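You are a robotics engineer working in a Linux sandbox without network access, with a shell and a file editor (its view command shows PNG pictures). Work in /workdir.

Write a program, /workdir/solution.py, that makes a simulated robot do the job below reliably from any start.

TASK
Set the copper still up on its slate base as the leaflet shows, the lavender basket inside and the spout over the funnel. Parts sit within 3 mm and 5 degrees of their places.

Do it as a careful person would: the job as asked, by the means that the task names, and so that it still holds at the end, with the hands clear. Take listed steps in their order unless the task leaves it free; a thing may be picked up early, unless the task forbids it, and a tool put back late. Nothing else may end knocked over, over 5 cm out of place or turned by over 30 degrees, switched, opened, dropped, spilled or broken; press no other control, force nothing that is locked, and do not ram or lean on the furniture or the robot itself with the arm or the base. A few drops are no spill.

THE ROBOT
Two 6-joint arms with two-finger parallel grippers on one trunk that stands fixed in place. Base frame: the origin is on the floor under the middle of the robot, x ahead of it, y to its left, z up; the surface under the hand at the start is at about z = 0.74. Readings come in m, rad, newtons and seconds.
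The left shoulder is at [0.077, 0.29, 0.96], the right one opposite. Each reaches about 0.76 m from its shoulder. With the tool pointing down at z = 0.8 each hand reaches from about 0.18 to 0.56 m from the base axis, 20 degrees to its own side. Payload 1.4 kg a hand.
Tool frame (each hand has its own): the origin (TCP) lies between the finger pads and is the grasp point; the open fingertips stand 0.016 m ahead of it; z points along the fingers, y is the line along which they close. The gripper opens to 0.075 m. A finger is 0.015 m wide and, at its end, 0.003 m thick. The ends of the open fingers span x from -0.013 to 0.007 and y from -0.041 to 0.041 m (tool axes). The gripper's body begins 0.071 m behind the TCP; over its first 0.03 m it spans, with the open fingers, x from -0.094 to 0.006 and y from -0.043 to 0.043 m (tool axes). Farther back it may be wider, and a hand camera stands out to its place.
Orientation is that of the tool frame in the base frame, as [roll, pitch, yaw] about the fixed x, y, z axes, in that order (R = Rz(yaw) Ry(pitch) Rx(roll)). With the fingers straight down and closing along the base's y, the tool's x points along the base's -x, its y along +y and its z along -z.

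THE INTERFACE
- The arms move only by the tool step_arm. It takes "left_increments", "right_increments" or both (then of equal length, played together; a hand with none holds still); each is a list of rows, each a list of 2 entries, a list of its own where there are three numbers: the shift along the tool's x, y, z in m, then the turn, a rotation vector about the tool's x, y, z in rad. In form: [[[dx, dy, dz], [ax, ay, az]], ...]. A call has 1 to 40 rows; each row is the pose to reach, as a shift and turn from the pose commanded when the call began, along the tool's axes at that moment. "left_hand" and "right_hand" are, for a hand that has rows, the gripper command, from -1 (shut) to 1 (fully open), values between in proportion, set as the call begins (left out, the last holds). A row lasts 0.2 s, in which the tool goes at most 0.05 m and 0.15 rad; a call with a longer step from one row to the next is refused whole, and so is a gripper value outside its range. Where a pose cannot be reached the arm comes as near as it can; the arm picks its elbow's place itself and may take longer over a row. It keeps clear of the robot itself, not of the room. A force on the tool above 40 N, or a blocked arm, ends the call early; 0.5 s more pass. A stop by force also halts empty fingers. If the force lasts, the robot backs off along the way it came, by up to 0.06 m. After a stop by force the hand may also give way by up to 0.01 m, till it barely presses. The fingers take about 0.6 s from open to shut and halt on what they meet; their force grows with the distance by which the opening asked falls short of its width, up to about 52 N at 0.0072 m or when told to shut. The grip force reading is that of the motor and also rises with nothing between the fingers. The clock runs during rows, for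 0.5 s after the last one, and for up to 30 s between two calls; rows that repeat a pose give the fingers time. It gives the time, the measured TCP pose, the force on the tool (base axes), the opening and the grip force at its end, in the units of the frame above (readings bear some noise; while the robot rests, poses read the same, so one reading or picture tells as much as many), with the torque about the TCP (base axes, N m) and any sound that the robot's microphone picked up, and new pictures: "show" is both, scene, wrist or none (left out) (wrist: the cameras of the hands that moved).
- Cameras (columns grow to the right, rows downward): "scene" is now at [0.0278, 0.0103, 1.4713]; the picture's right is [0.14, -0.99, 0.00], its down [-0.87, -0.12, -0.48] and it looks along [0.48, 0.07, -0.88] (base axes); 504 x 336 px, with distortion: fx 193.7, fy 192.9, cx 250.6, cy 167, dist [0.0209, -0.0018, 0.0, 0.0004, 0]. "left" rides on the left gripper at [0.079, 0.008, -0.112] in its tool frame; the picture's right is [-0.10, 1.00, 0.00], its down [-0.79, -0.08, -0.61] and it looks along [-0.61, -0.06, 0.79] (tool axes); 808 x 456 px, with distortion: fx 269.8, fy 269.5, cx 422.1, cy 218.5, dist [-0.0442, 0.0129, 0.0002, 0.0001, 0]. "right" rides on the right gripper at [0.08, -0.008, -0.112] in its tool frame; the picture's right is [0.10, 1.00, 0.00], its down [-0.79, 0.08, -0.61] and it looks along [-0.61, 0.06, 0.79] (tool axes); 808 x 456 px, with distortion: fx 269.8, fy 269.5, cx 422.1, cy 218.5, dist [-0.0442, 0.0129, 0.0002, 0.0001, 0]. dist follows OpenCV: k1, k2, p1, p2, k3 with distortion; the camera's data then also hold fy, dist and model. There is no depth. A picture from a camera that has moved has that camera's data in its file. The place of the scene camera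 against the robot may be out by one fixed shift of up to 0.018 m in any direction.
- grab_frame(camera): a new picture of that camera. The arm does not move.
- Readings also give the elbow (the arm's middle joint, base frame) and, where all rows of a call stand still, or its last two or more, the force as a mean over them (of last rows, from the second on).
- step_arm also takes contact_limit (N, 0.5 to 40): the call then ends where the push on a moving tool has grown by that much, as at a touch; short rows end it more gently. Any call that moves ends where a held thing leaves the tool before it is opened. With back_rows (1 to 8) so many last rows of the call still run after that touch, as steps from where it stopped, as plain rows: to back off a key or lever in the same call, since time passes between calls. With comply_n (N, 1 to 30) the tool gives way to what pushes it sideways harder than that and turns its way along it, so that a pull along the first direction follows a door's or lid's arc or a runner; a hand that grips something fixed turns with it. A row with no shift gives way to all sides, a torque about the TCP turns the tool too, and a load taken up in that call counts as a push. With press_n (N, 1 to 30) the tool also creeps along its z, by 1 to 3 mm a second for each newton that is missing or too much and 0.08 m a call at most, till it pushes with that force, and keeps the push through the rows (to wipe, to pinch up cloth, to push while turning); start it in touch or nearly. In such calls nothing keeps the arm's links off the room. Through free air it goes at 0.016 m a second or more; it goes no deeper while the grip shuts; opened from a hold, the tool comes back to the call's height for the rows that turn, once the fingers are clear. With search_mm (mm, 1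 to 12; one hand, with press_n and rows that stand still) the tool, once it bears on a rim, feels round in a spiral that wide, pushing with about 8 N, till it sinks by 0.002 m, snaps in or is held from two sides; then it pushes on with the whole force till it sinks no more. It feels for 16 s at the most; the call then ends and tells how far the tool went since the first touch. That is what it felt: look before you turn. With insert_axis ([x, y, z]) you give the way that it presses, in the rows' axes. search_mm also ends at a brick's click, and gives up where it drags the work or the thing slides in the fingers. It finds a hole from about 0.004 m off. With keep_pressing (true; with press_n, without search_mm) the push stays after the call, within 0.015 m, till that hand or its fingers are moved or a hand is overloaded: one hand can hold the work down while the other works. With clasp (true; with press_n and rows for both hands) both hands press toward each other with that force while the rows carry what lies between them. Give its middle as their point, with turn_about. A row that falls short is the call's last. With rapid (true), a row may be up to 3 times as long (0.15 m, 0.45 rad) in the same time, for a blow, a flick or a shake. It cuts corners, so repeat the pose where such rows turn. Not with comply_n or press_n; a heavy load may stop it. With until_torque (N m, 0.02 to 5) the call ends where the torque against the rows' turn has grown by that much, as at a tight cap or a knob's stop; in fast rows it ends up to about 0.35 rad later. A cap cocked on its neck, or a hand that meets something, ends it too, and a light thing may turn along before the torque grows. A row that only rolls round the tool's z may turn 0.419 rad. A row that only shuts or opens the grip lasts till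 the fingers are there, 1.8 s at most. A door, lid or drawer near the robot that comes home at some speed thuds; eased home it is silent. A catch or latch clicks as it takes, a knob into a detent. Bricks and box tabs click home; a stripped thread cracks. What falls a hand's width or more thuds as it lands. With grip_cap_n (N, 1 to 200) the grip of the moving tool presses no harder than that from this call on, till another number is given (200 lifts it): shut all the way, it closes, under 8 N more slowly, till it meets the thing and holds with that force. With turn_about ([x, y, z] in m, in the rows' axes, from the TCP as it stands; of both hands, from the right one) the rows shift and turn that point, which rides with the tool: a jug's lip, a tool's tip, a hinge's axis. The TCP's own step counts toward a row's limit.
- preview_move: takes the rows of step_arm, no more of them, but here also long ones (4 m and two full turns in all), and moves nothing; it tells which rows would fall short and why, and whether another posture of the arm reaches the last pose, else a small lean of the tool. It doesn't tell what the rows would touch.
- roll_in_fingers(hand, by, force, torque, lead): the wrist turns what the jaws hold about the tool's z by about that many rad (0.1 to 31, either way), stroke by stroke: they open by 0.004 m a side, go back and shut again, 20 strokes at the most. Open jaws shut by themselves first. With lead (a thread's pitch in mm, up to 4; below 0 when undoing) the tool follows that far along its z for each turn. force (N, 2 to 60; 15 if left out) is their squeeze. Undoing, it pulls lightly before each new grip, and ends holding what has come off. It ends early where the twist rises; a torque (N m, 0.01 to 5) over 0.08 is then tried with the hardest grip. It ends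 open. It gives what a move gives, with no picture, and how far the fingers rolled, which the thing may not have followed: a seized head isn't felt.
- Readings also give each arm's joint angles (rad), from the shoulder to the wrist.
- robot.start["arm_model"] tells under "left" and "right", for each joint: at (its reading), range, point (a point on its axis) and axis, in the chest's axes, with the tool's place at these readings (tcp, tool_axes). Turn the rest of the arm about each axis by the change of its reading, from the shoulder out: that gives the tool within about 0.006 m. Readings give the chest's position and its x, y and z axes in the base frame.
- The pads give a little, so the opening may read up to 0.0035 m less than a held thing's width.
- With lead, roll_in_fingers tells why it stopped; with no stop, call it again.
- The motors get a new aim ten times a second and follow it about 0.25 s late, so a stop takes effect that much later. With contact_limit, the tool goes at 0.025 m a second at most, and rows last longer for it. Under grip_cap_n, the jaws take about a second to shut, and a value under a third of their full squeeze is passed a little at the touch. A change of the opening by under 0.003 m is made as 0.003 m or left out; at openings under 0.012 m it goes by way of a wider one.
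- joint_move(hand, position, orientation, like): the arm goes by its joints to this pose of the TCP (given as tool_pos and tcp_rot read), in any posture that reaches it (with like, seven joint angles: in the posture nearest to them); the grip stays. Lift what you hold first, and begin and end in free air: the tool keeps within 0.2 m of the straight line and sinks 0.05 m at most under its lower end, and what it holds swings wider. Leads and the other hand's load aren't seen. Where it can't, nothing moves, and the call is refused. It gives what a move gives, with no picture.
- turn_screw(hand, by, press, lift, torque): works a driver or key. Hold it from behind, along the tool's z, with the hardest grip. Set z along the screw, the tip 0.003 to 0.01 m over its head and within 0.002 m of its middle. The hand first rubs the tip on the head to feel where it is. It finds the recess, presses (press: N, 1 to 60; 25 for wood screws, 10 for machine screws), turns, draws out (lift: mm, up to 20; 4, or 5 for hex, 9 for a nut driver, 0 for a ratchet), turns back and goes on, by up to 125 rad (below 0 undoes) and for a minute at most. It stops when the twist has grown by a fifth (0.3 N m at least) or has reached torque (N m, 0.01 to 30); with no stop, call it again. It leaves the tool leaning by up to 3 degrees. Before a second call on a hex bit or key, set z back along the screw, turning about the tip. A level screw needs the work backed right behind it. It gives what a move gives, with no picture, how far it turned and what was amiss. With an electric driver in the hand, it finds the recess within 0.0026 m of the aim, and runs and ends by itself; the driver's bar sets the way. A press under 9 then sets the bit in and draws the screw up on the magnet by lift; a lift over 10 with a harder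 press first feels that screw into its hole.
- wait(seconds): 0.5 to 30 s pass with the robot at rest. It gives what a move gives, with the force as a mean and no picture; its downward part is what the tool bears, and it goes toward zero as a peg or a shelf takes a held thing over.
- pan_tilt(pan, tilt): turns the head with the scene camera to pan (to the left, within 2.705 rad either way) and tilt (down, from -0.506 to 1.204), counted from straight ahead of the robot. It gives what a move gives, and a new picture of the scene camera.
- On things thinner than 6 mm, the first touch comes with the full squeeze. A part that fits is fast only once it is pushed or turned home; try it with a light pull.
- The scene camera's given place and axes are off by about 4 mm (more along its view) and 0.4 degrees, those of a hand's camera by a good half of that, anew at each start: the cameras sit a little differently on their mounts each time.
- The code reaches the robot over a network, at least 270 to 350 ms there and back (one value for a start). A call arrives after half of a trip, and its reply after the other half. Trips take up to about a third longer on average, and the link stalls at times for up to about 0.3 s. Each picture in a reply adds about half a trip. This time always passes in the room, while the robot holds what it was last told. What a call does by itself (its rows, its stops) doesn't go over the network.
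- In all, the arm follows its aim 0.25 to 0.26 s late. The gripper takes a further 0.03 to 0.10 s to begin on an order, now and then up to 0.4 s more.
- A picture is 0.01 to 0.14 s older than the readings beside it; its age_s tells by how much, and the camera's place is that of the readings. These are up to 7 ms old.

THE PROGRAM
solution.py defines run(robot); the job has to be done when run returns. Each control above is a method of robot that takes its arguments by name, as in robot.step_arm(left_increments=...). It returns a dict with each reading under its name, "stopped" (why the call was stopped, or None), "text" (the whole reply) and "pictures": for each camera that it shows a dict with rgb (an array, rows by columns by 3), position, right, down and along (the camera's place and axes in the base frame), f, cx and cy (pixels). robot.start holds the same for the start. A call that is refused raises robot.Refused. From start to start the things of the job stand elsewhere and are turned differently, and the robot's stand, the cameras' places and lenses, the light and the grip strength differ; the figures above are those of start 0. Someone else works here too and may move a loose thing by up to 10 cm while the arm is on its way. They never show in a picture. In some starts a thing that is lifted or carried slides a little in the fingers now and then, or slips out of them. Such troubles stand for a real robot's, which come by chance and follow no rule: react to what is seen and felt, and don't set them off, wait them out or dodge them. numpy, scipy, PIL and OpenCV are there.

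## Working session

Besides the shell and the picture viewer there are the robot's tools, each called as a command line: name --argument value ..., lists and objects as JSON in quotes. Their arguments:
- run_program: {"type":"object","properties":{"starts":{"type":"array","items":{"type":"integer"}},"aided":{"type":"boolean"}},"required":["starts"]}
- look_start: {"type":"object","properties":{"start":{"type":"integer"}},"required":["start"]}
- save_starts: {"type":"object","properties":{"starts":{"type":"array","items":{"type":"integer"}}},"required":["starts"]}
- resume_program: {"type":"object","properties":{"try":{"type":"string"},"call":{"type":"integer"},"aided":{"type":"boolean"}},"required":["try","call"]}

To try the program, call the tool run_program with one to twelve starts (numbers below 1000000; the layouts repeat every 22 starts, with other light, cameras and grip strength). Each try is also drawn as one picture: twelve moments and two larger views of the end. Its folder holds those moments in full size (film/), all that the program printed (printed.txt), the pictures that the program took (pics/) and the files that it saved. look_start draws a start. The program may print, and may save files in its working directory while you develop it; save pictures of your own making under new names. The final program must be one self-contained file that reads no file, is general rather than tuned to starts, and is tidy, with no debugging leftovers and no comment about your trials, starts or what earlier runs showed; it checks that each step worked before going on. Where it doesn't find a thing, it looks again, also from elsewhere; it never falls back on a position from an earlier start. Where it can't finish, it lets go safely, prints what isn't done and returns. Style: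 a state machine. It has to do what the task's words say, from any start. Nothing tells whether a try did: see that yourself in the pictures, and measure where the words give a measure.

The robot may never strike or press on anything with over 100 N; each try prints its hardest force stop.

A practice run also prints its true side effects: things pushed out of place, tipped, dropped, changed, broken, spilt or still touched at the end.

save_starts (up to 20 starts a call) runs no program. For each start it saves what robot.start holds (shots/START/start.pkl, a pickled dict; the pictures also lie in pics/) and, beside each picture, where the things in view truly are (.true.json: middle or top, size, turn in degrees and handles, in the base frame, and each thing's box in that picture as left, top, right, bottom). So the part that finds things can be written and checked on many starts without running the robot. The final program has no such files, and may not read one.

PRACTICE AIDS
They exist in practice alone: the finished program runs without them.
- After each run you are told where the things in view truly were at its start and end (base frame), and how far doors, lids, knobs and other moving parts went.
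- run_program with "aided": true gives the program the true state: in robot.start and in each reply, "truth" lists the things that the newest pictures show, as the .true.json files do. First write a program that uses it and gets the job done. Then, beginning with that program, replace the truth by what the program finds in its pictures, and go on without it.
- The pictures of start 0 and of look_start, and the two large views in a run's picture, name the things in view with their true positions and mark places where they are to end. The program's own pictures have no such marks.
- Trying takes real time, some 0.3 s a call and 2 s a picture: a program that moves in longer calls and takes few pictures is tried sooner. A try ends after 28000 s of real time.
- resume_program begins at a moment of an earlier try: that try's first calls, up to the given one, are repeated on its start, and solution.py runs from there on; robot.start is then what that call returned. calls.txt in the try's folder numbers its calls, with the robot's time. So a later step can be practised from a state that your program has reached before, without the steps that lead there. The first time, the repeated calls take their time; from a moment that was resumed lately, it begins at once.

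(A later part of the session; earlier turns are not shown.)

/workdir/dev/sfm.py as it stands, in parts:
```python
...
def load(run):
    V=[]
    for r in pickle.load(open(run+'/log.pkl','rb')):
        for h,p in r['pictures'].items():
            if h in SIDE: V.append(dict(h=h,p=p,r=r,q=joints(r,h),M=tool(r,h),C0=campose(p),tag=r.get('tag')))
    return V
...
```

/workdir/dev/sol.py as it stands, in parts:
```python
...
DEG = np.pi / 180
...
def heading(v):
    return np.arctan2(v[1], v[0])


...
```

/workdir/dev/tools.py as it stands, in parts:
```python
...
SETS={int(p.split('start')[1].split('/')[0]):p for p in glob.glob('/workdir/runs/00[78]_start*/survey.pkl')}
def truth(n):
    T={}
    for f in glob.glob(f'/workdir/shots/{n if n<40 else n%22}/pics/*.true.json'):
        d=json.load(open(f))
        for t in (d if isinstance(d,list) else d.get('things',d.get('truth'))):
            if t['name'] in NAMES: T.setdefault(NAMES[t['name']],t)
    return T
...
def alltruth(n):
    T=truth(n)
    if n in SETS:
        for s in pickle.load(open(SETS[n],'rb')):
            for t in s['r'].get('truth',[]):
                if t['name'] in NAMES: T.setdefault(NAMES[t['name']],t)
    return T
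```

```bash
cd /workdir && cat src/50_find.py; cat tmp/find.py
```

```text
# ---------------------------------------------------------------- finding things

TONES = {  # brightness, redness and blueness against the table: their means and spreads
    "copper": ((-0.7, 0.46, -0.32), (0.7, 0.15, 0.27)), "brass": ((-0.65, 0.19, -0.6), (0.7, 0.11, 0.24)),
    "iron": ((-1.4, 0, 0.1), (0.42, 0.12, 0.17)), "slate": ((-0.52, -0.1, 0.16), (0.28, 0.055, 0.075)),
    "glass": ((-0.42, -0.29, 0.42), (0.35, 0.14, 0.15)), "lavender": ((-0.5, 0.13, 0.66), (0.4, 0.09, 0.18)),
    "white": ((-0.25, -0.03, 0.14), (0.6, 0.06, 0.065)), "navy": ((-0.6, -0.07, 0.3), (0.5, 0.09, 0.12)),
    "oak": ((-0.3, 0.13, -0.17), (0.45, 0.055, 0.075)), "paper": ((-0.5, -0.1, 0.2), (0.5, 0.08, 0.09)),
    "table": ((-0.15, 0.01, 0.0), (0.45, 0.05, 0.055))}
TONED_LIKE = {"steel": "white", "cork": "oak"}
FIXTURES = ("base", "block")
ROUND = ("burner", "boiler", "basket", "dome", "flask", "funnel", "thermometer")
TABLE_AREA = ((0.1, -0.58), (0.88, 0.74))


def likeness(tones, stuff):
    mean, spread = np.float32(TONES[TONED_LIKE.get(stuff, stuff)])
    return np.exp(-0.5 * np.square((tones - mean) / spread) @ np.ones(3, np.float32))


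def lying(mesh, R, height=TABLE_Z):
    """The mesh turned by R, its centre over the origin and its lowest point at a height."""
    return pose(R, (*-(R @ mesh.centre)[:2], height - (mesh.corners @ R[2]).min()))


def resting_rolls(name):
    """The rolls about its x axis at which a thing can rest, the likeliest first."""
    if name in FIXTURES:
        return [0.0]
    if name == "pipe":
        return list(np.array([0, 91, -91, 60, -60, 30, -30]) * DEG)
    mesh, rolls = MESHES[name], np.arange(-180, 180) * DEG
    height = -((mesh.corners - mesh.mass_centre)[:, 1:] @ (np.sin(rolls), np.cos(rolls))).min(0)
    stable = rolls[(height == ndimage.minimum_filter1d(height, 11, mode="wrap")) & ((rolls >= 0) | (rolls == -np.pi))]
    stable = list(stable) + [-roll for roll in stable if name == "pot" and roll > 0]
    return sorted(stable, key=abs)[name == "thermometer":]


class Volume:
    """For each stuff and each point of a grid over the table: the share of the views that show it there."""

    CELL, LEVEL, LEVELS = 4 * MM, 9 * MM, 11

    def __init__(self, views, area=TABLE_AREA):
        (x0, y0), (x1, y1) = area
        self.origin = np.array([x0, y0, TABLE_Z + 3 * MM])
        self.shape = (self.LEVELS, int((x1 - x0) / self.CELL), int((y1 - y0) / self.CELL))
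        level, row, column = np.indices(self.shape).reshape(3, -1)
        points = np.float32(self.origin + np.column_stack([row * self.CELL, column * self.CELL, level * self.LEVEL]))
        shares, total = np.zeros((len(TONES), len(points)), np.float32), np.full(len(points), 0.3, np.float32)
        for view in views:
            uv, seen = view.sees(points)
            seen = np.flatnonzero(seen)
            weight = np.minimum(0.3 ** 2 / np.square(points[seen] - np.float32(view.eye)).sum(1), 1)
            tones = sample(view.tones, uv[seen])
            total[seen] += weight
            for share, stuff in zip(shares, TONES):
                share[seen] += weight * likeness(tones, stuff)
        self.shares = dict(zip(TONES, (shares / total).reshape((-1,) + self.shape)))
        self.places = points[:self.shape[1] * self.shape[2], :2]
        self.allowed = np.ones(self.shape[1:], bool)

    def table_edges(self):
        """The x of the table's near edge and the y of its right edge."""
        bare, (xs, ys) = self.shares["table"][0], self.places.T.reshape((2,) + self.shape[1:])
        xs, ys = xs[:, 0], ys[0]
        near = xs[np.argmax(np.percentile(bare[:, (ys > -0.15) & (ys < 0.5)], 70, axis=1) > 0.5)]
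        along = np.percentile(bare[(xs > near + 0.01) & (xs < near + 0.45)], 80, axis=0)
        step = ndimage.gaussian_filter1d(along, 1.5, order=1) * (ndimage.minimum_filter1d(along, 9) < 0.55)
        beyond = np.maximum.accumulate(ndimage.uniform_filter1d(along, 7)) < 0.65
        return near, ys[np.argmax(step * ndimage.maximum_filter1d(beyond, 9))]

    def keep_to_table(self, near, right):
        self.allowed &= (self.places > (near - 15 * MM, right - 15 * MM)).all(1).reshape(self.shape[1:])

    def footprint(self, mesh, M, margin=8 * MM):
        near = np.flatnonzero(np.linalg.norm(self.places - apply(M, mesh.centre)[:2], axis=1) < mesh.radius)
        free = np.ones(self.shape[1:], bool)
        free.ravel()[near] = np.isnan(mesh.tops(M, self.places[near])[0])
        return (ndimage.distance_transform_edt(free) * self.CELL <= margin) & ~free.all()

    def bar(self, cells):
        """Takes cells of the floor out of the search."""
        self.allowed &= ~cells
        for stuff, share in self.shares.items():
            share[:, cells] = 0.5 * (stuff == "table")

    def large_things(self, known):
        return ndimage.binary_opening((self.shares["table"][0] < 0.25) & self.allowed & ~known, np.ones((15, 15)))

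    def clutter(self, covered):
        """The heights of large things that are no parts: sheets at the back lean away, the rest are low."""
        labels, rows = ndimage.label(covered)[0], np.arange(self.shape[1])[:, None]
        behind = covered & np.isin(labels, labels[-12:])
        front = ndimage.median_filter(np.where(behind.any(0), behind.argmax(0), len(rows)), 45)
        paper = (self.shares["paper"][0] * ((rows >= front) & (rows < front + 15))).sum(0) / 15
        front = np.where(ndimage.grey_closing(paper, 25) > 0.2, front, len(rows))
        depth = np.maximum(rows + 1 - ndimage.minimum_filter1d(front, 3), 0) * self.CELL
        return np.maximum(np.minimum(1.9 * depth, 0.28), 0.085 * (covered & ~behind))

    def probes(self, mesh, M):
        """Points in a thing's faces and on the table beside it, each with a stuff to look for and a weight."""
        random = np.random.default_rng(0)
        shown = mesh.area * np.clip(mesh.normal @ M[2, :3] + 0.8, 0, 1)
        face = random.choice(len(shown), 1500, p=shown / shown.sum())
        mix = random.dirichlet(np.ones(4) / 2, len(face))
        points = apply(M, np.einsum("nk,nkd->nd", mix, mesh.quads[face]) - 1.5 * MM * mesh.normal[face])
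        stuff = np.array([TONED_LIKE.get(s, s) for s in mesh.stuff[face]])
        usable = (points[:, 2] < self.origin[2] + self.LEVELS * self.LEVEL) & np.isin(stuff, list(TONES))
        kinds, counts = np.unique(stuff[usable], return_counts=True)
        bearing = random.uniform(0, 2 * np.pi, len(points))
        beside = (points[:, :2] + 16 * MM * np.column_stack([np.cos(bearing), np.sin(bearing)]))[usable]
        beside = beside[np.isnan(mesh.tops(M, beside)[0]) & (cKDTree(points[:, :2]).query(beside)[0] > 7 * MM)]
        probes = []
        for kind, weight in zip(kinds, counts ** 0.7 / (counts ** 0.7).sum()):
            inner = points[usable & (stuff == kind)][:int(80 * weight) + 3]
            outer = random.permutation(beside)[:int(40 * weight) + 3]
            for sought, within, without in ((kind, 1.0, -0.6), ("table", -0.5, 0.4)):
                probes += [(p[:2], p[2], sought, within * weight / len(inner)) for p in inner]
                probes += [(p, TABLE_Z, sought, without * weight / len(outer)) for p in outer]
        return probes

    def peaks(self, mesh, M, yaws, count):
        """The places where a thing, resting as M and turned to one of the yaws, best matches the colours."""
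        probes = self.probes(mesh, M)
        pad = int(max(np.linalg.norm(probe[0]) for probe in probes) / self.CELL) + 2
        padded = {stuff: np.pad(self.shares[stuff], ((0, 0), (pad, pad), (pad, pad)), "edge")
                  for stuff in {probe[2] for probe in probes}}
        scores = np.repeat(np.float32(self.allowed - 1.0)[None], len(yaws), 0)
        for score, yaw in zip(scores, yaws):
            R = rot_z(yaw)[:2, :2] / self.CELL
            for xy, z, stuff, weight in probes:
                i, j = np.round(R @ xy).astype(int) + pad
                level = min(max(round((z - self.origin[2]) / self.LEVEL), 0), self.LEVELS - 1)
                score += np.float32(weight) * padded[stuff][level, i:i + self.shape[1], j:j + self.shape[2]]
        found = []
        for _ in range(count):
            k, i, j = np.unravel_index(scores.argmax(), scores.shape)
            found.append((scores[k, i, j], pose(rot_z(yaws[k]), (*self.origin[:2] + (i * self.CELL, j * self.CELL), 0)) @ M))
            scores[np.abs(wrap(yaws - yaws[k])) < 35 * DEG, max(i - 4, 0):i + 5, max(j - 4, 0):j + 5] = -1
        return found


def candidates(volume, name, rolls, heights=(TABLE_Z,)):
    """Likely poses of a thing: the best of each way of resting first, then the others."""
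    mesh, found = MESHES[name], []
    for roll, height in itertools.product(rolls, heights):
        standing = abs(np.sin(roll)) < 0.01
        span = 1 if standing and name in ROUND + ("pot",) else 90 if standing and "stand" in name else 360
        yaws = np.arange(0, span, 6 if mesh.radius > 0.08 else 15) * DEG
        peaks = volume.peaks(mesh, lying(mesh, rot_x(roll), height), yaws, 6)
        found += [(score - 0.04 * rank, M) for rank, (score, M) in enumerate(peaks)]
    yield from [M for _, M in sorted(found, key=lambda entry: -entry[0])][:16]


def racked(world, name):
    """The poses in which a small part may stand in the holes of the oak block."""
    block = world.things["block"].pose
    if block is None or name not in ("pipe", "funnel", "thermometer"):
        return []
    if name == "pipe":
        return [block @ shift(HOLES[0] * MM - 0.14, 0, 0.045)]
    return [block @ shift(x * MM, 0, 0.006) for x in HOLES]


def best_views(views, mesh, M, count):
    """The views that show most of a thing, and from nearest by."""
    points = apply(M, mesh.corners[::len(mesh.corners) // 40 + 1])
    worth = [view.sees(points)[1].mean() ** 2 / np.linalg.norm(view.eye - points.mean(0)) for view in views]
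    return [views[k] for k in np.argsort(worth)[::-1][:count] if worth[k] > 0.1]


def colour_match(world, views, name):
    """How well the pixels just within a thing's rim have the tones of its stuffs."""
    values = []
    for view in views:
        outline = world.outline(view, name)
        tones = sample(view.tones, outline.uv - 1.7 * outline.normal)
        for stuff in set(outline.stuff) & (set(TONES) | set(TONED_LIKE)):
            values += list(likeness(tones[outline.rim & (outline.stuff == stuff)], stuff))
    return np.mean(values) if values else 0.0


def best_yaw(world, views, name):
    """Turns a nearly round thing about its axis till its legs or its spout lie on edges."""
    thing, merits = world.things[name], []
    poses = [thing.pose @ pose(rot_z(a * DEG)) for a in range(0, 360 if name == "pot" else 90, 4)]
    for M in poses:
        merit = 0.0
        for view in views:
            outline = Outline(view, thing.mesh, M)
            x, y, z = apply(inverse(M), outline.points).T
            outline.only(x > 43 * MM if name == "pot" else (z > 14 * MM) & (z < thing.mesh.corners[:, 2].max() - 14 * MM))
            if len(outline):
                tones = sample(view.tones, outline.uv - 1.5 * outline.normal)
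                merit += (1 / (1 + (view.distance_to_edge(outline.uv, outline.normal) / 1.5) ** 2) - 0.4).sum()
                merit += (likeness(tones, outline.stuff[0]) - 0.2).sum()
        merits.append(merit)
    thing.pose = poses[np.argmax(merits)]


def settle(world, name, slack=3 * MM):
    """Sets a thing down at its fitted pose, firmly if it rests on the table in one of its usual ways."""
    mesh, M = MESHES[name], world.things[name].pose
    tilt, low = angle_between(M[:3, 2], Z), apply(M, mesh.corners)[:, 2].min() - TABLE_Z
    if name in FIXTURES or (tilt < 4 * DEG and abs(low) < 3 * MM and name != "pipe"):
        M = pose(rot_z(heading(M[:3, 0])), (*M[:2, 3], TABLE_Z))
        world.put(name, M, [slack, slack, 0.3 * MM, 0.1 * DEG, 0.1 * DEG, 10 * DEG])
    else:
        world.put(name, M, [slack] * 3 + [10 * DEG] * 3)


def locate(world, views, name, poses):
    """Tries poses for a thing against the views, and keeps the best one if it is good enough."""
    mesh, before, best = MESHES[name], world.snapshot(), (0.0, None)
    plays = [view.play.copy() for view in views]
    spread = [5 * MM, 5 * MM, 0.3 * MM, 0.1 * DEG, 0.1 * DEG, 4 * DEG] if name in FIXTURES else \
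        [3.5 * MM, 3.5 * MM, 3 * MM, 6 * DEG, 6 * DEG, (4 if mesh.radius > 0.08 else 12) * DEG]
    for tried, M in enumerate(poses):
        chosen = best_views(views, mesh, M, 5)
        if not chosen:
            continue
        world.put(name, M, spread, about=mesh.centre)
        world.fit(chosen, [name], (3, 2), search=True)
        share, count = world.support(chosen, name)
        merit = share * min(1, count / 40) + 0.5 * colour_match(world, chosen, name)
        LOG.append((name, tried, round(share, 2), round(merit, 2), world.things[name].centre().round(3)))
        if merit > best[0]:
            best = merit, world.things[name].pose
        world.restore(before, views, plays)
        if best[0] > 1.0 and tried >= 2 or best[0] > 1.15:
            break
    if best[0] < 0.8:
        return False
    world.things[name].pose, world.things[name].holder = best[1], None
    chosen = best_views(views, mesh, best[1], 8)
    if name == "pot" or "stand" in name:
        best_yaw(world, chosen[:6], name)
    settle(world, name)
    world.fit(chosen, [name], (3, 2, 1.5))
    return True


def locate_base(world, views):
    """Finds the base in pictures of arms that are not yet calibrated, and calibrates them on it."""
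    mesh, before, best = MESHES["base"], world.snapshot(), (0.0, None)
    for M in candidates(Volume(views), "base", [0.0]):
        for M in (M, M @ pose(rot_z(np.pi))):
            world.put("base", M, [10 * MM, 10 * MM, 0.3 * MM, 0.1 * DEG, 0.1 * DEG, 3.5 * DEG])
            chosen = best_views(views, mesh, M, 4)
            merit = sum(align(world, view, ["base"], 0.7) for view in chosen) / 4
            LOG.append(("base", round(merit, 2)))
            if merit > best[0]:
                best = merit, world.snapshot(), [view.play.copy() for view in views], chosen
            world.restore(before, views)
        if best[0] > 0.8:
            break
    if best[0] < 0.4:
        return False
    world.restore(best[1], views, best[2])
    left = [view for view in best_views(views, mesh, world.things["base"].pose, len(views)) if view not in best[3]]
    for _ in range(2):
        left = [view for view in left if not align(world, view, ["base"], 0.7)]
    return True


def fit_afresh(world, views):
    """One fit of both arms and all known things to all views, free of the order in which they were found."""
    names = [name for name, thing in world.things.items() if thing.pose is not None]
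    world.covariance = world.first_covariance.copy()
    for name in names:
        settle(world, name, 0.2)
    world.fit(views, names, (3, 2, 2, 1.5), fingers=True, afresh=True)


def align(world, view, names, least):
    """Fits one view to known things. Gives the share of their rims on edges, or 0 and no change below the least."""
    before = world.snapshot()
    world.fit([view], names, search=True)
    shares, counts = np.transpose([world.support([view], name) for name in names])
    share = shares @ counts / max(counts.sum(), 40)
    if share < least:
        world.restore(before, [view])
    return share if share >= least else 0.0


LOG = []
from tools import *
ORDER=['block','boiler','pot','dome','wide stand','tall stand','burner','basket','flask',None,'pipe','thermometer','funnel']
ims=[]
for n in map(int,sys.argv[1:]):
    w=World(); V=survey(n,w); T=alltruth(n); t0=time.time(); LOG.clear()
    ok=locate_base(w,V); fit_afresh(w,V); G=w.things['base'].pose@inverse(true_pose('base',T['base']))
    vol=Volume(V); bare=vol.shares['table'][0].copy(); ed=vol.table_edges(); vol.keep_to_table(*ed); vol.bar(vol.footprint(MESHES['base'],w.things['base'].pose)); line=[]
    for m in ORDER:
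        if m is None:
            C=vol.large_things(vol.footprint(MESHES['block'],w.things['block'].pose)); H=vol.clutter(C); vol.bar(ndimage.binary_dilation(C,iterations=2)); continue
        LOG.clear(); t=time.time(); R=resting_rolls(m)
        if m not in('pipe','funnel','thermometer'): R=R[:1]
        ok=locate(w,V,m,itertools.chain(racked(w,m),candidates(vol,m,R)))
        if ok and m not in('block','pipe'): vol.bar(vol.footprint(MESHES[m],w.things[m].pose))
        c=w.things[m].centre() if ok else np.zeros(3)
        far=[l[3] for l in LOG if np.linalg.norm(l[4]-c)>.01]; k=max(LOG,key=lambda l:l[3]) if LOG else (0,0,0,0)
        e=np.linalg.norm(c-apply(G,T[m]['centre']))*1000 if m in T else -1
        if not ok or k[3]<.95 or k[1]>4 or max(far+[0])>.85 and m!='pot' or e>6: line.append('%s%s#%d %.2f/%.2f e%.0f'%(m[:4],'' if ok else ' MISSING',k[1],k[3],max(far+[0]),e))
    fit_afresh(w,V); pickle.dump((w.snapshot(),[v.play.copy() for v in V]),open(f'tmp/found{n}.pkl','wb')); pickle.dump((H,bare,ed),open(f'tmp/room{n}.pkl','wb'))
    print(n,*line,'%.0fs'%(time.time()-t0),sep='|')
```

```bash
cd /workdir && cat dev/base.py dev/tools.py solution.py; cat py build.py
```

```text
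import numpy as np, cv2, pickle, json, time
from scipy.spatial.transform import Rotation as Rot
np.set_printoptions(precision=4,suppress=True,linewidth=170)
SIDE={'left':-1,'right':1}
def rx(a): c,s=np.cos(a),np.sin(a); return np.array([[1,0,0],[0,c,-s],[0,s,c]])
def ry(a): c,s=np.cos(a),np.sin(a); return np.array([[c,0,s],[0,1,0],[-s,0,c]])
def rz(a): c,s=np.cos(a),np.sin(a); return np.array([[c,-s,0],[s,c,0],[0,0,1]])
def rv(v): return cv2.Rodrigues(np.asarray(v,float))[0]
def vr(R): return Rot.from_matrix(R).as_rotvec()
def T(R=None,p=(0,0,0)):
    M=np.eye(4); M[:3,3]=p
    if R is not None: M[:3,:3]=R
    return M
def inv(M): return T(M[:3,:3].T,-M[:3,:3].T@M[:3,3])
def app(M,P): return np.asarray(P)@M[:3,:3].T+M[:3,3]
DOWN=np.diag([-1.,1,-1]); D=np.pi/180
def orient(yaw=0,pitch=0,roll=0): return rz(yaw*D)@ry(-pitch*D)@DOWN@rz(roll*D)
LO=np.array([-2.58,-1.536,0.035,-1.536,-1.536,-2.059]); HI=np.array([2.58,2.059,3.054,1.536,1.536,2.059])
def joints(r,h):
    q=r[h+'_joint angles']; s=SIDE[h]
    return np.array([s*q[0],q[1],q[3],q[4],s*(q[5]-np.pi/2),s*q[6]])
def frames(q,h):
    F=[T(rz(q[0]),(0.06,-0.3*SIDE[h],0.96))]
    F.append(F[-1]@T(ry(q[1]),(0.02,0,0)))
    F.append(F[-1]@T(ry(q[2]),(0,0,0.264)))
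    F.append(F[-1]@T(ry(q[3]),(-0.06,0,0.245)))
    F.append(F[-1]@T(rx(q[4]),(0,0,0.074)))
    F.append(F[-1]@T(rz(q[5])))
    F.append(F[-1]@T(None,(0.044,0,0.1663)))
    return F
def fk(q,h): return frames(q,h)[-1]
L2=np.hypot(.06,.245); A2=np.arctan2(.06,.245)
def ik(M,h,margin=0.03):
    W=app(M,(-0.044,0,-0.1663))-(0.06,-0.3*SIDE[h],0.96)
    a=np.arctan2(W[1],W[0]); R=rz(-a)@M[:3,:3]
    b=np.arcsin(-R[1,2]); phi=np.arctan2(R[0,2],R[2,2])%(2*np.pi); c=np.arctan2(R[1,0],R[1,1])
    x=np.hypot(W[0],W[1])-0.02-0.074*np.sin(phi); z=W[2]-0.074*np.cos(phi)
    k=(x*x+z*z-.264**2-L2**2)/(2*.264*L2)
    if abs(k)>0.995: return None
    e=np.arccos(k); q2=np.arctan2(x,z)-np.arctan2(L2*np.sin(e),.264+L2*k); q3=e+A2
    q=np.array([a,q2,q3,phi-q2-q3,b,c])
    return q if (q>LO+margin).all() and (q<HI-margin).all() else None
def tool(r,h): return T(Rot.from_euler('xyz',r[h+'_tcp_rot']).as_matrix(),r[h+'_tool_pos'])
def campose(p):
    R=np.c_[p['right'],p['down'],p['along']]; U,_,V=np.linalg.svd(R); return T(U@V,p['position'])
def Kof(p): return np.array([[p['f'],0,p['cx']],[0,p['fy'],p['cy']],[0,0,1.]])
def project(p,C,P):
    Q=app(inv(C),P); x=Q[...,0]/Q[...,2]; y=Q[...,1]/Q[...,2]; k1,k2,p1,p2,k3=p['dist']; r=x*x+y*y; g=1+r*(k1+r*(k2+r*k3))
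    return np.stack([p['f']*(x*g+2*p1*x*y+p2*(r+2*x*x))+p['cx'],p['fy']*(y*g+p1*(r+2*y*y)+2*p2*x*y)+p['cy']],-1)
def rays(p,uv):
    u=cv2.undistortPointsIter(np.asarray(uv,float).reshape(-1,1,2),Kof(p),np.array(p['dist'],float),None,None,(3,30,1e-9)).reshape(-1,2)
    return np.c_[u,np.ones(len(u))]
class Mover:
    def __init__(s,robot):
        s.robot=robot; s.r=robot.start; s.cmd={h:tool(s.r,h) for h in SIDE}; s.log=[]
    def rows(s,h,poses,**kw):
        for i in range(0,len(poses),40):
            I=inv(s.cmd[h]); ch=poses[i:i+40]
            rows=[[(I@M)[:3,3].tolist(),vr((I@M)[:3,:3]).tolist()] for M in ch]
            s.r=s.robot.step_arm(**{h+'_increments':rows},**kw); s.cmd[h]=ch[-1]
            if s.r['stopped']:
                print('stopped',s.r['stopped']); s.cmd[h]=tool(s.r,h); break
        return s.r
    def jpath(s,h,M0,M1,v=0.04,w=0.12):
        q0=ik(M0,h,-1); q1=ik(M1,h,0)
        n=1
        while True:
            P=[fk(q0+(q1-q0)*i/n,h) for i in range(n+1)]
            if all(np.linalg.norm(a[:3,3]-b[:3,3])<v and np.linalg.norm(vr(a[:3,:3].T@b[:3,:3]))<w for a,b in zip(P,P[1:])): return P[1:]
            n+=1
    def lpath(s,M0,M1,v=0.04,w=0.12):
        d=M1[:3,3]-M0[:3,3]; a=vr(M0[:3,:3].T@M1[:3,:3]); n=int(max(np.linalg.norm(d)/v,np.linalg.norm(a)/w))+1
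        return [T(M0[:3,:3]@rv(a*i/n),M0[:3,3]+d*i/n) for i in range(1,n+1)]
    def go(s,h,*Ms,hold=2,**kw):
        P=[]; c=s.cmd[h]
        for M in Ms: P+=s.jpath(h,c,M); c=M
        return s.rows(h,P+[c]*hold,**kw)
    def line(s,h,M,v=0.02,hold=1,**kw): return s.rows(h,s.lpath(s.cmd[h],M,v)+[M]*hold,**kw)
    def err(s,h):
        M=tool(s.r,h); c=s.cmd[h]; return np.r_[(M[:3,3]-c[:3,3])*1000,vr(M[:3,:3]@c[:3,:3].T)/D]
    def snap(s,cam,tag=''):
        g=s.robot.grab_frame(camera=cam); r=dict(s.r); r.update({k:v for k,v in g.items() if k!='text'}); r['tag']=tag; r['cmd']=dict(s.cmd); s.log.append(r); return r
    def save(s): pickle.dump(s.log,open('log.pkl','wb'))
import sys; sys.path.insert(0,'/workdir/dev')
from sol import *
import pickle, json, time, glob, os
np.set_printoptions(precision=2,suppress=True,linewidth=190)
def virt(view,tgt,half=0.06,n=400):
    z=np.array(tgt)-view.eye; d=np.linalg.norm(z); z/=d; x=unit(np.cross(z,Z)); y=np.cross(z,x)
    f=n/2/half*d; R=np.c_[x,y,z]
    u,w=np.meshgrid(np.arange(n)-n/2+.5,np.arange(n)-n/2+.5)
    uv=view.project(view.eye+np.stack([u/f,w/f,np.ones_like(u)],-1)@R.T)[0].astype(np.float32)
    im=cv2.remap(view.rgb,uv,None,cv2.INTER_CUBIC)
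    def proj(P):
        Q=(P-view.eye)@R; return Q[:,:2]/Q[:,2:]*f+n/2-.5
    return im,proj
def crop(view,items,tgt,half=.06,n=400,gam=.75,dots=True,spacing=2.):
    im,proj=virt(view,tgt,half,n); im=np.ascontiguousarray(((im/255.)**gam*255).astype(np.uint8))
    for k,(mesh,M) in enumerate(items if dots else []):
        o=Outline(view,mesh,M,[b for j,b in enumerate(items) if j!=k],spacing,masked=False)
        for (a,b),s in zip(proj(o.points),o.rim):
            if abs(a)<5000 and abs(b)<5000: cv2.circle(im,(int(a*16),int(b*16)),13,(0,255,0) if s else (0,160,255),-1,cv2.LINE_AA,4)
    return im
def overlay(view,world,k=1,gam=.8):
    im=cv2.resize(((view.rgb/255.)**gam*255).astype(np.uint8),None,fx=k,fy=k,interpolation=cv2.INTER_CUBIC)
    os_=[world.outline(view,n) for n,t in world.things.items() if t.pose is not None and (t.holder is None or t.holder==view.hand or t.holder in world.tools)]+finger_outlines(view)
    for o in os_:
        for (a,b),s in zip((o.uv+.5)*k-.5,o.rim): cv2.circle(im,(int(a*16),int(b*16)),11,(0,255,0) if s else (0,160,255),-1,cv2.LINE_AA,4)
    return im
def sheet(ims,cols,path='/workdir/tmp/a.png'):
    ims=list(ims); h=max(i.shape[0] for i in ims); w=max(i.shape[1] for i in ims)
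    ims=[np.pad(i,((0,h-i.shape[0]),(0,w-i.shape[1]),(0,0))) for i in ims]; ims+=[np.zeros_like(ims[0])]*(-len(ims)%cols)
    cv2.imwrite(path,np.vstack([np.hstack(ims[i:i+cols]) for i in range(0,len(ims),cols)])[...,::-1])
def up(x,y,yaw=0,z=.74): return pose(rot_z(yaw*DEG),(x,y,z))
def cal(w,sd=False):
    for h,a in w.arms.items():
        v=a.values; s=np.sqrt(np.diag(w.covariance)[w.arm_slot[h]]); k=np.r_[[1/DEG]*10,[1000]*3,[1/DEG]*3,[1000]*3,[1/DEG]*3]
        print(h[0],*[(v*k)[a:b] for a,b in((0,6),(6,10),(10,13),(13,16),(16,19),(19,22))])
        if sd: print('   sd',s*k)
NAMES={'slate still base':'base','spirit burner':'burner','wide iron stand':'wide stand','copper boiler':'boiler','lavender basket':'basket','onion dome':'dome','small glass flask':'flask','enamel funnel':'funnel','tall iron stand':'tall stand','cooling pot':'pot','swan neck pipe':'pipe','thermometer':'thermometer','drilled oak block':'block','leaflet':'leaflet','label feeder':'feeder'}
SETS={int(p.split('start')[1].split('/')[0]):p for p in glob.glob('/workdir/runs/00[78]_start*/survey.pkl')}
def truth(n):
    T={}
    for f in glob.glob(f'/workdir/shots/{n if n<40 else n%22}/pics/*.true.json'):
        d=json.load(open(f))
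        for t in (d if isinstance(d,list) else d.get('things',d.get('truth'))):
            if t['name'] in NAMES: T.setdefault(NAMES[t['name']],t)
    return T
def true_pose(name,t):
    c=np.array(t['centre']); yaw=t['yaw']
    if 'stand' in name: yaw+=45
    if name=='pot': c=c-0.017*rot_z(yaw*DEG)[:,0]
    return up(c[0],c[1],yaw)
def survey(n,w):
    S=pickle.load(open(SETS[n],'rb'))
    return [View(w.arms[s['h']],s['r']['pictures'][s['h']],s['r'][s['h']+'_finger_gap']) for s in S]
def fitted(n,path='/workdir/tmp/fits.pkl'):
    w=World(); V=survey(n,w); snap,play=pickle.load(open(path,'rb'))[n]; w.restore(snap)
    for v,p in zip(V,play): v.play[:]=p; v.update()
    return w,V
def bestviews(V,p,k=3):
    p=np.array(p,float); ok=[v for v in V if v.sees(p+np.array([[0,0,0],[.03,0,0],[-.03,0,0],[0,.03,0],[0,-.03,0]]))[1].all()]
    return sorted(ok,key=lambda v:np.linalg.norm(v.eye-p))[:k]

def found(n):
    w=World(); V=survey(n,w); snap,plays=pickle.load(open(f'/workdir/tmp/found{n}.pkl','rb')); w.restore(snap,V,plays); return w,V
def alltruth(n):
    T=truth(n)
    if n in SETS:
        for s in pickle.load(open(SETS[n],'rb')):
            for t in s['r'].get('truth',[]):
                if t['name'] in NAMES: T.setdefault(NAMES[t['name']],t)
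    return T
import sys,os; sys.path.insert(0,'/workdir/dev')
from base import *
SURVEY={'left':[(0.25,0.45,1.0,10,0,5),(0.33,0.28,0.94,15,-15,-5),(0.26,0.04,0.96,35,-10,30),(0.33,0.08,0.99,-30,0,0),(0.5,0.07,0.98,-25,50,100),(0.48,0.22,0.96,50,15,65),(0.47,0.31,0.96,-75,-5,40),(0.47,0.45,0.96,20,12,0)],
'right':[(0.28,-0.32,1.0,0,0,0),(0.29,-0.24,0.95,80,20,80),(0.33,-0.18,0.93,-40,-25,-25),(0.26,-0.08,0.97,45,-5,40),(0.47,-0.06,0.94,15,10,15),(0.46,-0.12,0.95,45,55,-95),(0.44,-0.28,0.95,85,-15,-25),(0.53,-0.31,0.94,-10,10,-30)]}
def run(robot):
    m=Mover(robot); out=[]
    park={'left':T(orient(30),(0.22,0.42,1.02)),'right':T(orient(0),(0.2,-0.32,1.02))}
    for h in SIDE: m.go(h,park[h])
    for h in SIDE:
        for a in SURVEY[h]:
            M=T(orient(*a[3:]),a[:3])
            r=m.go(h,M,hold=2,show='wrist'); out.append(dict(h=h,r=r,cmd=m.cmd[h]))
        m.go(h,park[h])
    pickle.dump(out,open('survey.pkl','wb'))
#!/bin/bash
export PYTHONPATH=/workdir/dev:$PYTHONPATH
export OMP_NUM_THREADS=1 OPENBLAS_NUM_THREADS=1
cd /workdir; exec python "$@"
import glob,sys
out=sys.argv[1] if len(sys.argv)>1 else 'dev/sol.py'
parts=[open(f).read().strip('\n') for f in sorted(glob.glob('/workdir/src/*.py'))]
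open(out,'w').write('\n\n\n'.join(parts)+'\n')
```

View /workdir/start0/pics/000_scene.png

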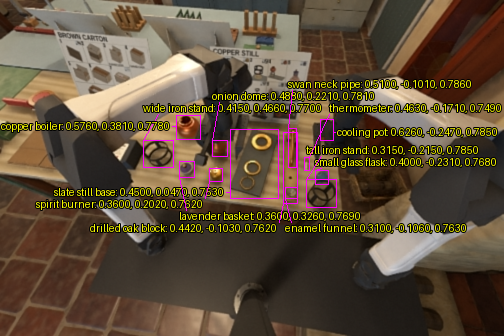

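```bash
cd /workdir && cat > tmp/lay.py <<'E'
from tools import *
names=['base','burner','wide stand','boiler','basket','dome','flask','funnel','tall stand','pot','pipe','thermometer','block']
print(' '*3,*['%-11s'%m[:8] for m in names])
for n in range(22):
    T=alltruth(n)
    for k in range(22,40):
        if k%22==n:
            for m,t in truth(k).items(): T.setdefault(m,t)
    print('%2d '%n,*[('%2.0f,%3.0f,%-4s'%(T[m]['centre'][0]*100,T[m]['centre'][1]*100,'%.0f'%T[m]['yaw'] if m in('base','pot','pipe','thermometer','block') else '') if m in T else '?').ljust(11) for m in names])
print(alltruth(4)['pipe'],alltruth(13)['pipe'],alltruth(17)['pipe'],alltruth(4)['funnel'],alltruth(4)['thermometer'],sep='\n')
E
./py tmp/lay.py; ls runs | tail -5; ls runs/$(ls runs | tail -1)
```

```text
    base        burner      wide sta    boiler      basket      dome        flask       funnel      tall sta    pot         pipe        thermome    block      
 0  45,  5,171  36, 20,     42, 47,     58, 38,     36, 33,     49, 22,     40,-23,     31,-11,     32,-22,     63,-25,143  51,-10,-178 46,-17,-91  44,-10,-178
 1  35, -0,117  30, 24,     37, 35,     58, 33,     44, 22,     54, 18,     36,-31,     24,-25,     27,-35,     49,-34,3    48,-22,180  46,-26,79   42,-22,-180
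 2  46, 10,176  43, 25,     34, 46,     57, 44,     41, 34,     56, 29,     49,-21,     29, -7,     36,-17,     60,-17,-15  54, -5,-177 28,-22,17   47, -6,-177
 3  37,  8,-90  23, 19,     32, 45,     48, 52,     46, 32,     34, 32,     37,-26,     24, 11,     21,-24,     49,-23,-148 44,-12,180  31,-19,-81  37,-12,-180
 4  47,  6,-9   48, 26,     42, 45,     58, 43,     33, 22,     31, 32,     52,-26,     34, -6,     32,-22,     64,-23,-46  47,-19,-169 36,-30,14   47,-11,-178
 5  39, -4,-93  44, 17,     37, 32,     53, 33,     56,  0,     56, 19,     27,-11,     27, 11,     38,-37,     57,-39,139  50,-27,-180 50,-15,-176 44,-27,-180
 6  46,-10,-90  34,-10,     41, 24,     64, 23,     48, 12,     60,  4,     46,-42,     34,-20,     36,-45,     62,-46,109  63,-18,81   56,-19,-5   47,-32,-180
 7  30,  5,-101 46, 13,     38, 40,     54, 41,     31, 30,     47, 27,     35,-28,     48,  0,     24,-28,     46,-27,173  44,-17,180  46,-12,-90  37,-17,-180
 8  40, -5,-90  28,-13,     37, 31,     56, 33,     37, 19,     53, 19,     38,-38,     26,-23,     29,-36,     55,-38,-21  57,-12,40   57, -9,-11  42,-27,-180
 9  46, -0,-90  38, 23,     37, 37,     54, 41,     57,  2,     56, 23,     44,-34,     61,-30,     32,-33,     70,-26,83   54,-22,180  30,-14,-112 47,-22,-180
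10  36, 10,-90  37, 34,     35, 46,     50, 48,     24, 24,     49, 22,     33,-20,     24, -3,     22,-24,     54,-24,-77  55,-14,117  19, 10,119  37,-12,-180
11  40, 15,-90  53, 21,     34, 42,     52, 42,     46, 55,     28, 24,     40,-17,     29, 10,     28,-18,     54,-21,36   57, -5,-64  35,-13,-49  42, -8,-179
12  40,  3,-92  27, 20,     38, 33,     60, 39,     26,  7,     54,  8,     58,-10,     27, -5,     37,-26,     52,-27,-85  48,-17,180  55, -3,107  42,-17,-180
13  46,  5,-90  58, 46,     38, 41,     57, 33,     31, 24,     59,  8,     42,-31,     32,-13,     31,-27,     60,-33,-3   57,-16,80   58, -4,-40  47,-17,-180
14  34,  3,2    40, 17,     22, 41,     50, 48,     28, 25,     37, 46,     36,-24,     22, 15,     24,-23,     51,-22,136  44,-11,179  52, -5,95   37,-10,179 
15  36,  4,-86  28, 27,     30, 42,     46, 40,     50,  2,     51, 16,     42,-30,     24, -9,     31,-26,     53,-29,0    47,-15,115  21, -2,-79  37,-17,180 
16  33, -1,89   47, -1,     31, 32,     64, 35,     29, 20,     48, 14,     39,-31,     22,  0,     27,-39,     49,-35,94   45,-23,179  48,-14,-89  38,-23,179 
17  42,  1,-88  29, 21,     32, 36,     50, 26,     36, 24,     56, -4,     46,-35,     30, -2,     30,-34,     58,-34,-98  46,-20,173  24,  6,-55  43,-22,179 
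18  39, -2,38   23, 22,     35, 32,     56, 36,     34, 19,     51, 20,     37,-31,     18,-16,     24,-32,     52,-32,-5   44,-22,180  19,-23,1    37,-22,-180
19  45, -1,-89  34, 20,     38, 34,     55, 29,     61, 17,     58,  6,     32,-16,     32,-24,     39,-33,     70,-25,0    62, -9,105  32, -7,-135 46,-24,-179
20  34,  4,-92  37, 25,     28, 39,     56, 42,     40, 37,     49, 17,     34,-30,     21,  8,     24,-28,     53,-28,13   49, -1,-76  21,  0,-168 37,-17,-180
21  51,  6,-91  43, 28,     45, 41,     64, 41,     36, 19,     65, 28,     55,-29,     40,  0,     40,-28,     75,-26,-86  66,  5,92   36,-10,-96  52,-17,-180
{'name': 'swan neck pipe', 'centre': [0.471, -0.188, 0.75], 'size': [0.161, 0.021, 0.078], 'yaw': -169.0, 'tilt': 91, 'foot_top_z': [0.739, 0.762], 'box': [295, 184, 309, 199]}
{'name': 'swan neck pipe', 'centre': [0.57, -0.158, 0.759], 'size': [0.161, 0.021, 0.078], 'yaw': 80.0, 'tilt': 59, 'foot_top_z': [0.724, 0.794], 'box': [264, 128, 297, 142]}
{'name': 'swan neck pipe', 'centre': [0.465, -0.197, 0.777], 'size': [0.161, 0.021, 0.078], 'yaw': 173.0, 'tilt': 2, 'foot_top_z': [0.735, 0.818], 'box': [289, 143, 296, 192]}
{'name': 'enamel funnel', 'centre': [0.337, -0.065, 0.753], 'size': [0.042, 0.042, 0.034], 'yaw': -175.0, 'tilt': 57, 'foot_top_z': [0.72, 0.785], 'box': [260, 204, 273, 217]}
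{'name': 'thermometer', 'centre': [0.36, -0.301, 0.749], 'size': [0.019, 0.019, 0.062], 'yaw': 14.0, 'tilt': 96, 'foot_top_z': [0.736, 0.762], 'box': [328, 202, 346, 210]}
008_start2
008_start21
008_start31
008_start6
008_start8
calls.txt
film
film.png
pics
printed.txt
solution.py
survey.pkl
```

```bash
cd /workdir && python build.py && cat > tmp/lay2.py <<'E'
from tools import *
for n in sorted(SETS):
    if not os.path.exists(f'tmp/found{n}.pkl'): continue
    snap,_=pickle.load(open(f'tmp/found{n}.pkl','rb')); P={k:v[0] for k,v in snap[2].items()}
    p,b=P['pipe'],P['base']; up_=b[:3,:3]@p[2,:3]
    print(n,'pipe up in part',p[2,:3],'tool comes from',up_,'origin z %.0f'%((p[2,3]-.74)*1e3),'| funnel',P['funnel'][:3,2],'%.0f'%((P['funnel'][2,3]-.74)*1e3),'| th',P['thermometer'][:3,2],'| pot yaw %.0f'%(heading(P['pot'][:3,0])/DEG) if P['pot'] is not None else '')
E
./py tmp/lay2.py; cat runs/008_start8/calls.txt | head -8
```

```text
0 pipe up in part [-0. -0.  1.] tool comes from [0. 0. 1.] origin z 45 | funnel [-0. -0.  1.] 6 | th [-0.99  0.07 -0.1 ] | pot yaw 141
2 pipe up in part [-0.  0.  1.] tool comes from [0. 0. 1.] origin z 45 | funnel [-0.  0.  1.] -0 | th [ 0.34 -0.93 -0.11] | pot yaw -14
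4 pipe up in part [-0.   -1.   -0.02] tool comes from [-0.17 -0.99 -0.02] origin z 10 | funnel [0.12 0.83 0.54] 3 | th [-0.23  0.97 -0.12] | pot yaw -46
6 pipe up in part [-0.    1.   -0.02] tool comes from [ 1.    0.02 -0.02] origin z 10 | funnel [-0. -0.  1.] -0 | th [-0.1  -0.99 -0.1 ] | pot yaw 110
8 pipe up in part [-0.    1.   -0.02] tool comes from [ 1.    0.01 -0.02] origin z 10 | funnel [-0.17  0.82  0.54] 3 | th [-0.04 -0.99 -0.11] | pot yaw -20
11 pipe up in part [-0.   -1.   -0.02] tool comes from [-1.    0.01 -0.02] origin z 10 | funnel [-0. -0.  1.] 0 | th [-0.64 -0.76 -0.12] 
13 pipe up in part [ 0.07 -0.85  0.51] tool comes from [-0.85 -0.07  0.52] origin z 13 | funnel [0.01 0.84 0.55] 3 | th [-0.65 -0.75 -0.1 ] | pot yaw -3
15 pipe up in part [ 0.07 -0.86  0.51] tool comes from [-0.85 -0.12  0.51] origin z 13 | funnel [-0. -0.  1.] -0 | th [-0.98 -0.15 -0.11] | pot yaw -1
17 pipe up in part [0.04 0.01 1.  ] tool comes from [ 0.01 -0.04  1.  ] origin z 33 | funnel [-0.01  0.05  1.  ] 1 | th [-0.8  -0.6  -0.09] | pot yaw -96
19 pipe up in part [ 0.  1. -0.] tool comes from [ 1.    0.01 -0.  ] origin z 10 | funnel [-0.01 -0.    1.  ] 6 | th [-0.68  0.73 -0.1 ] | pot yaw -2
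21 pipe up in part [-0.    1.   -0.02] tool comes from [ 1.   -0.04 -0.02] origin z 10 | funnel [-0. -0.  1.] -0 | th [-0.98  0.16 -0.13] | pot yaw -86
31 pipe up in part [-0.  0.  1.] tool comes from [0.01 0.   1.  ] origin z 45 | funnel [-0. -0.  1.] -0 | th [-0.9   0.42 -0.11] | pot yaw 82
1 3.5 s step_arm
2 5.8 s step_arm
3 7.9 s step_arm
4 10.5 s step_arm
5 13.3 s step_arm
6 16.0 s step_arm
7 20.8 s step_arm
8 25.7 s step_arm
```

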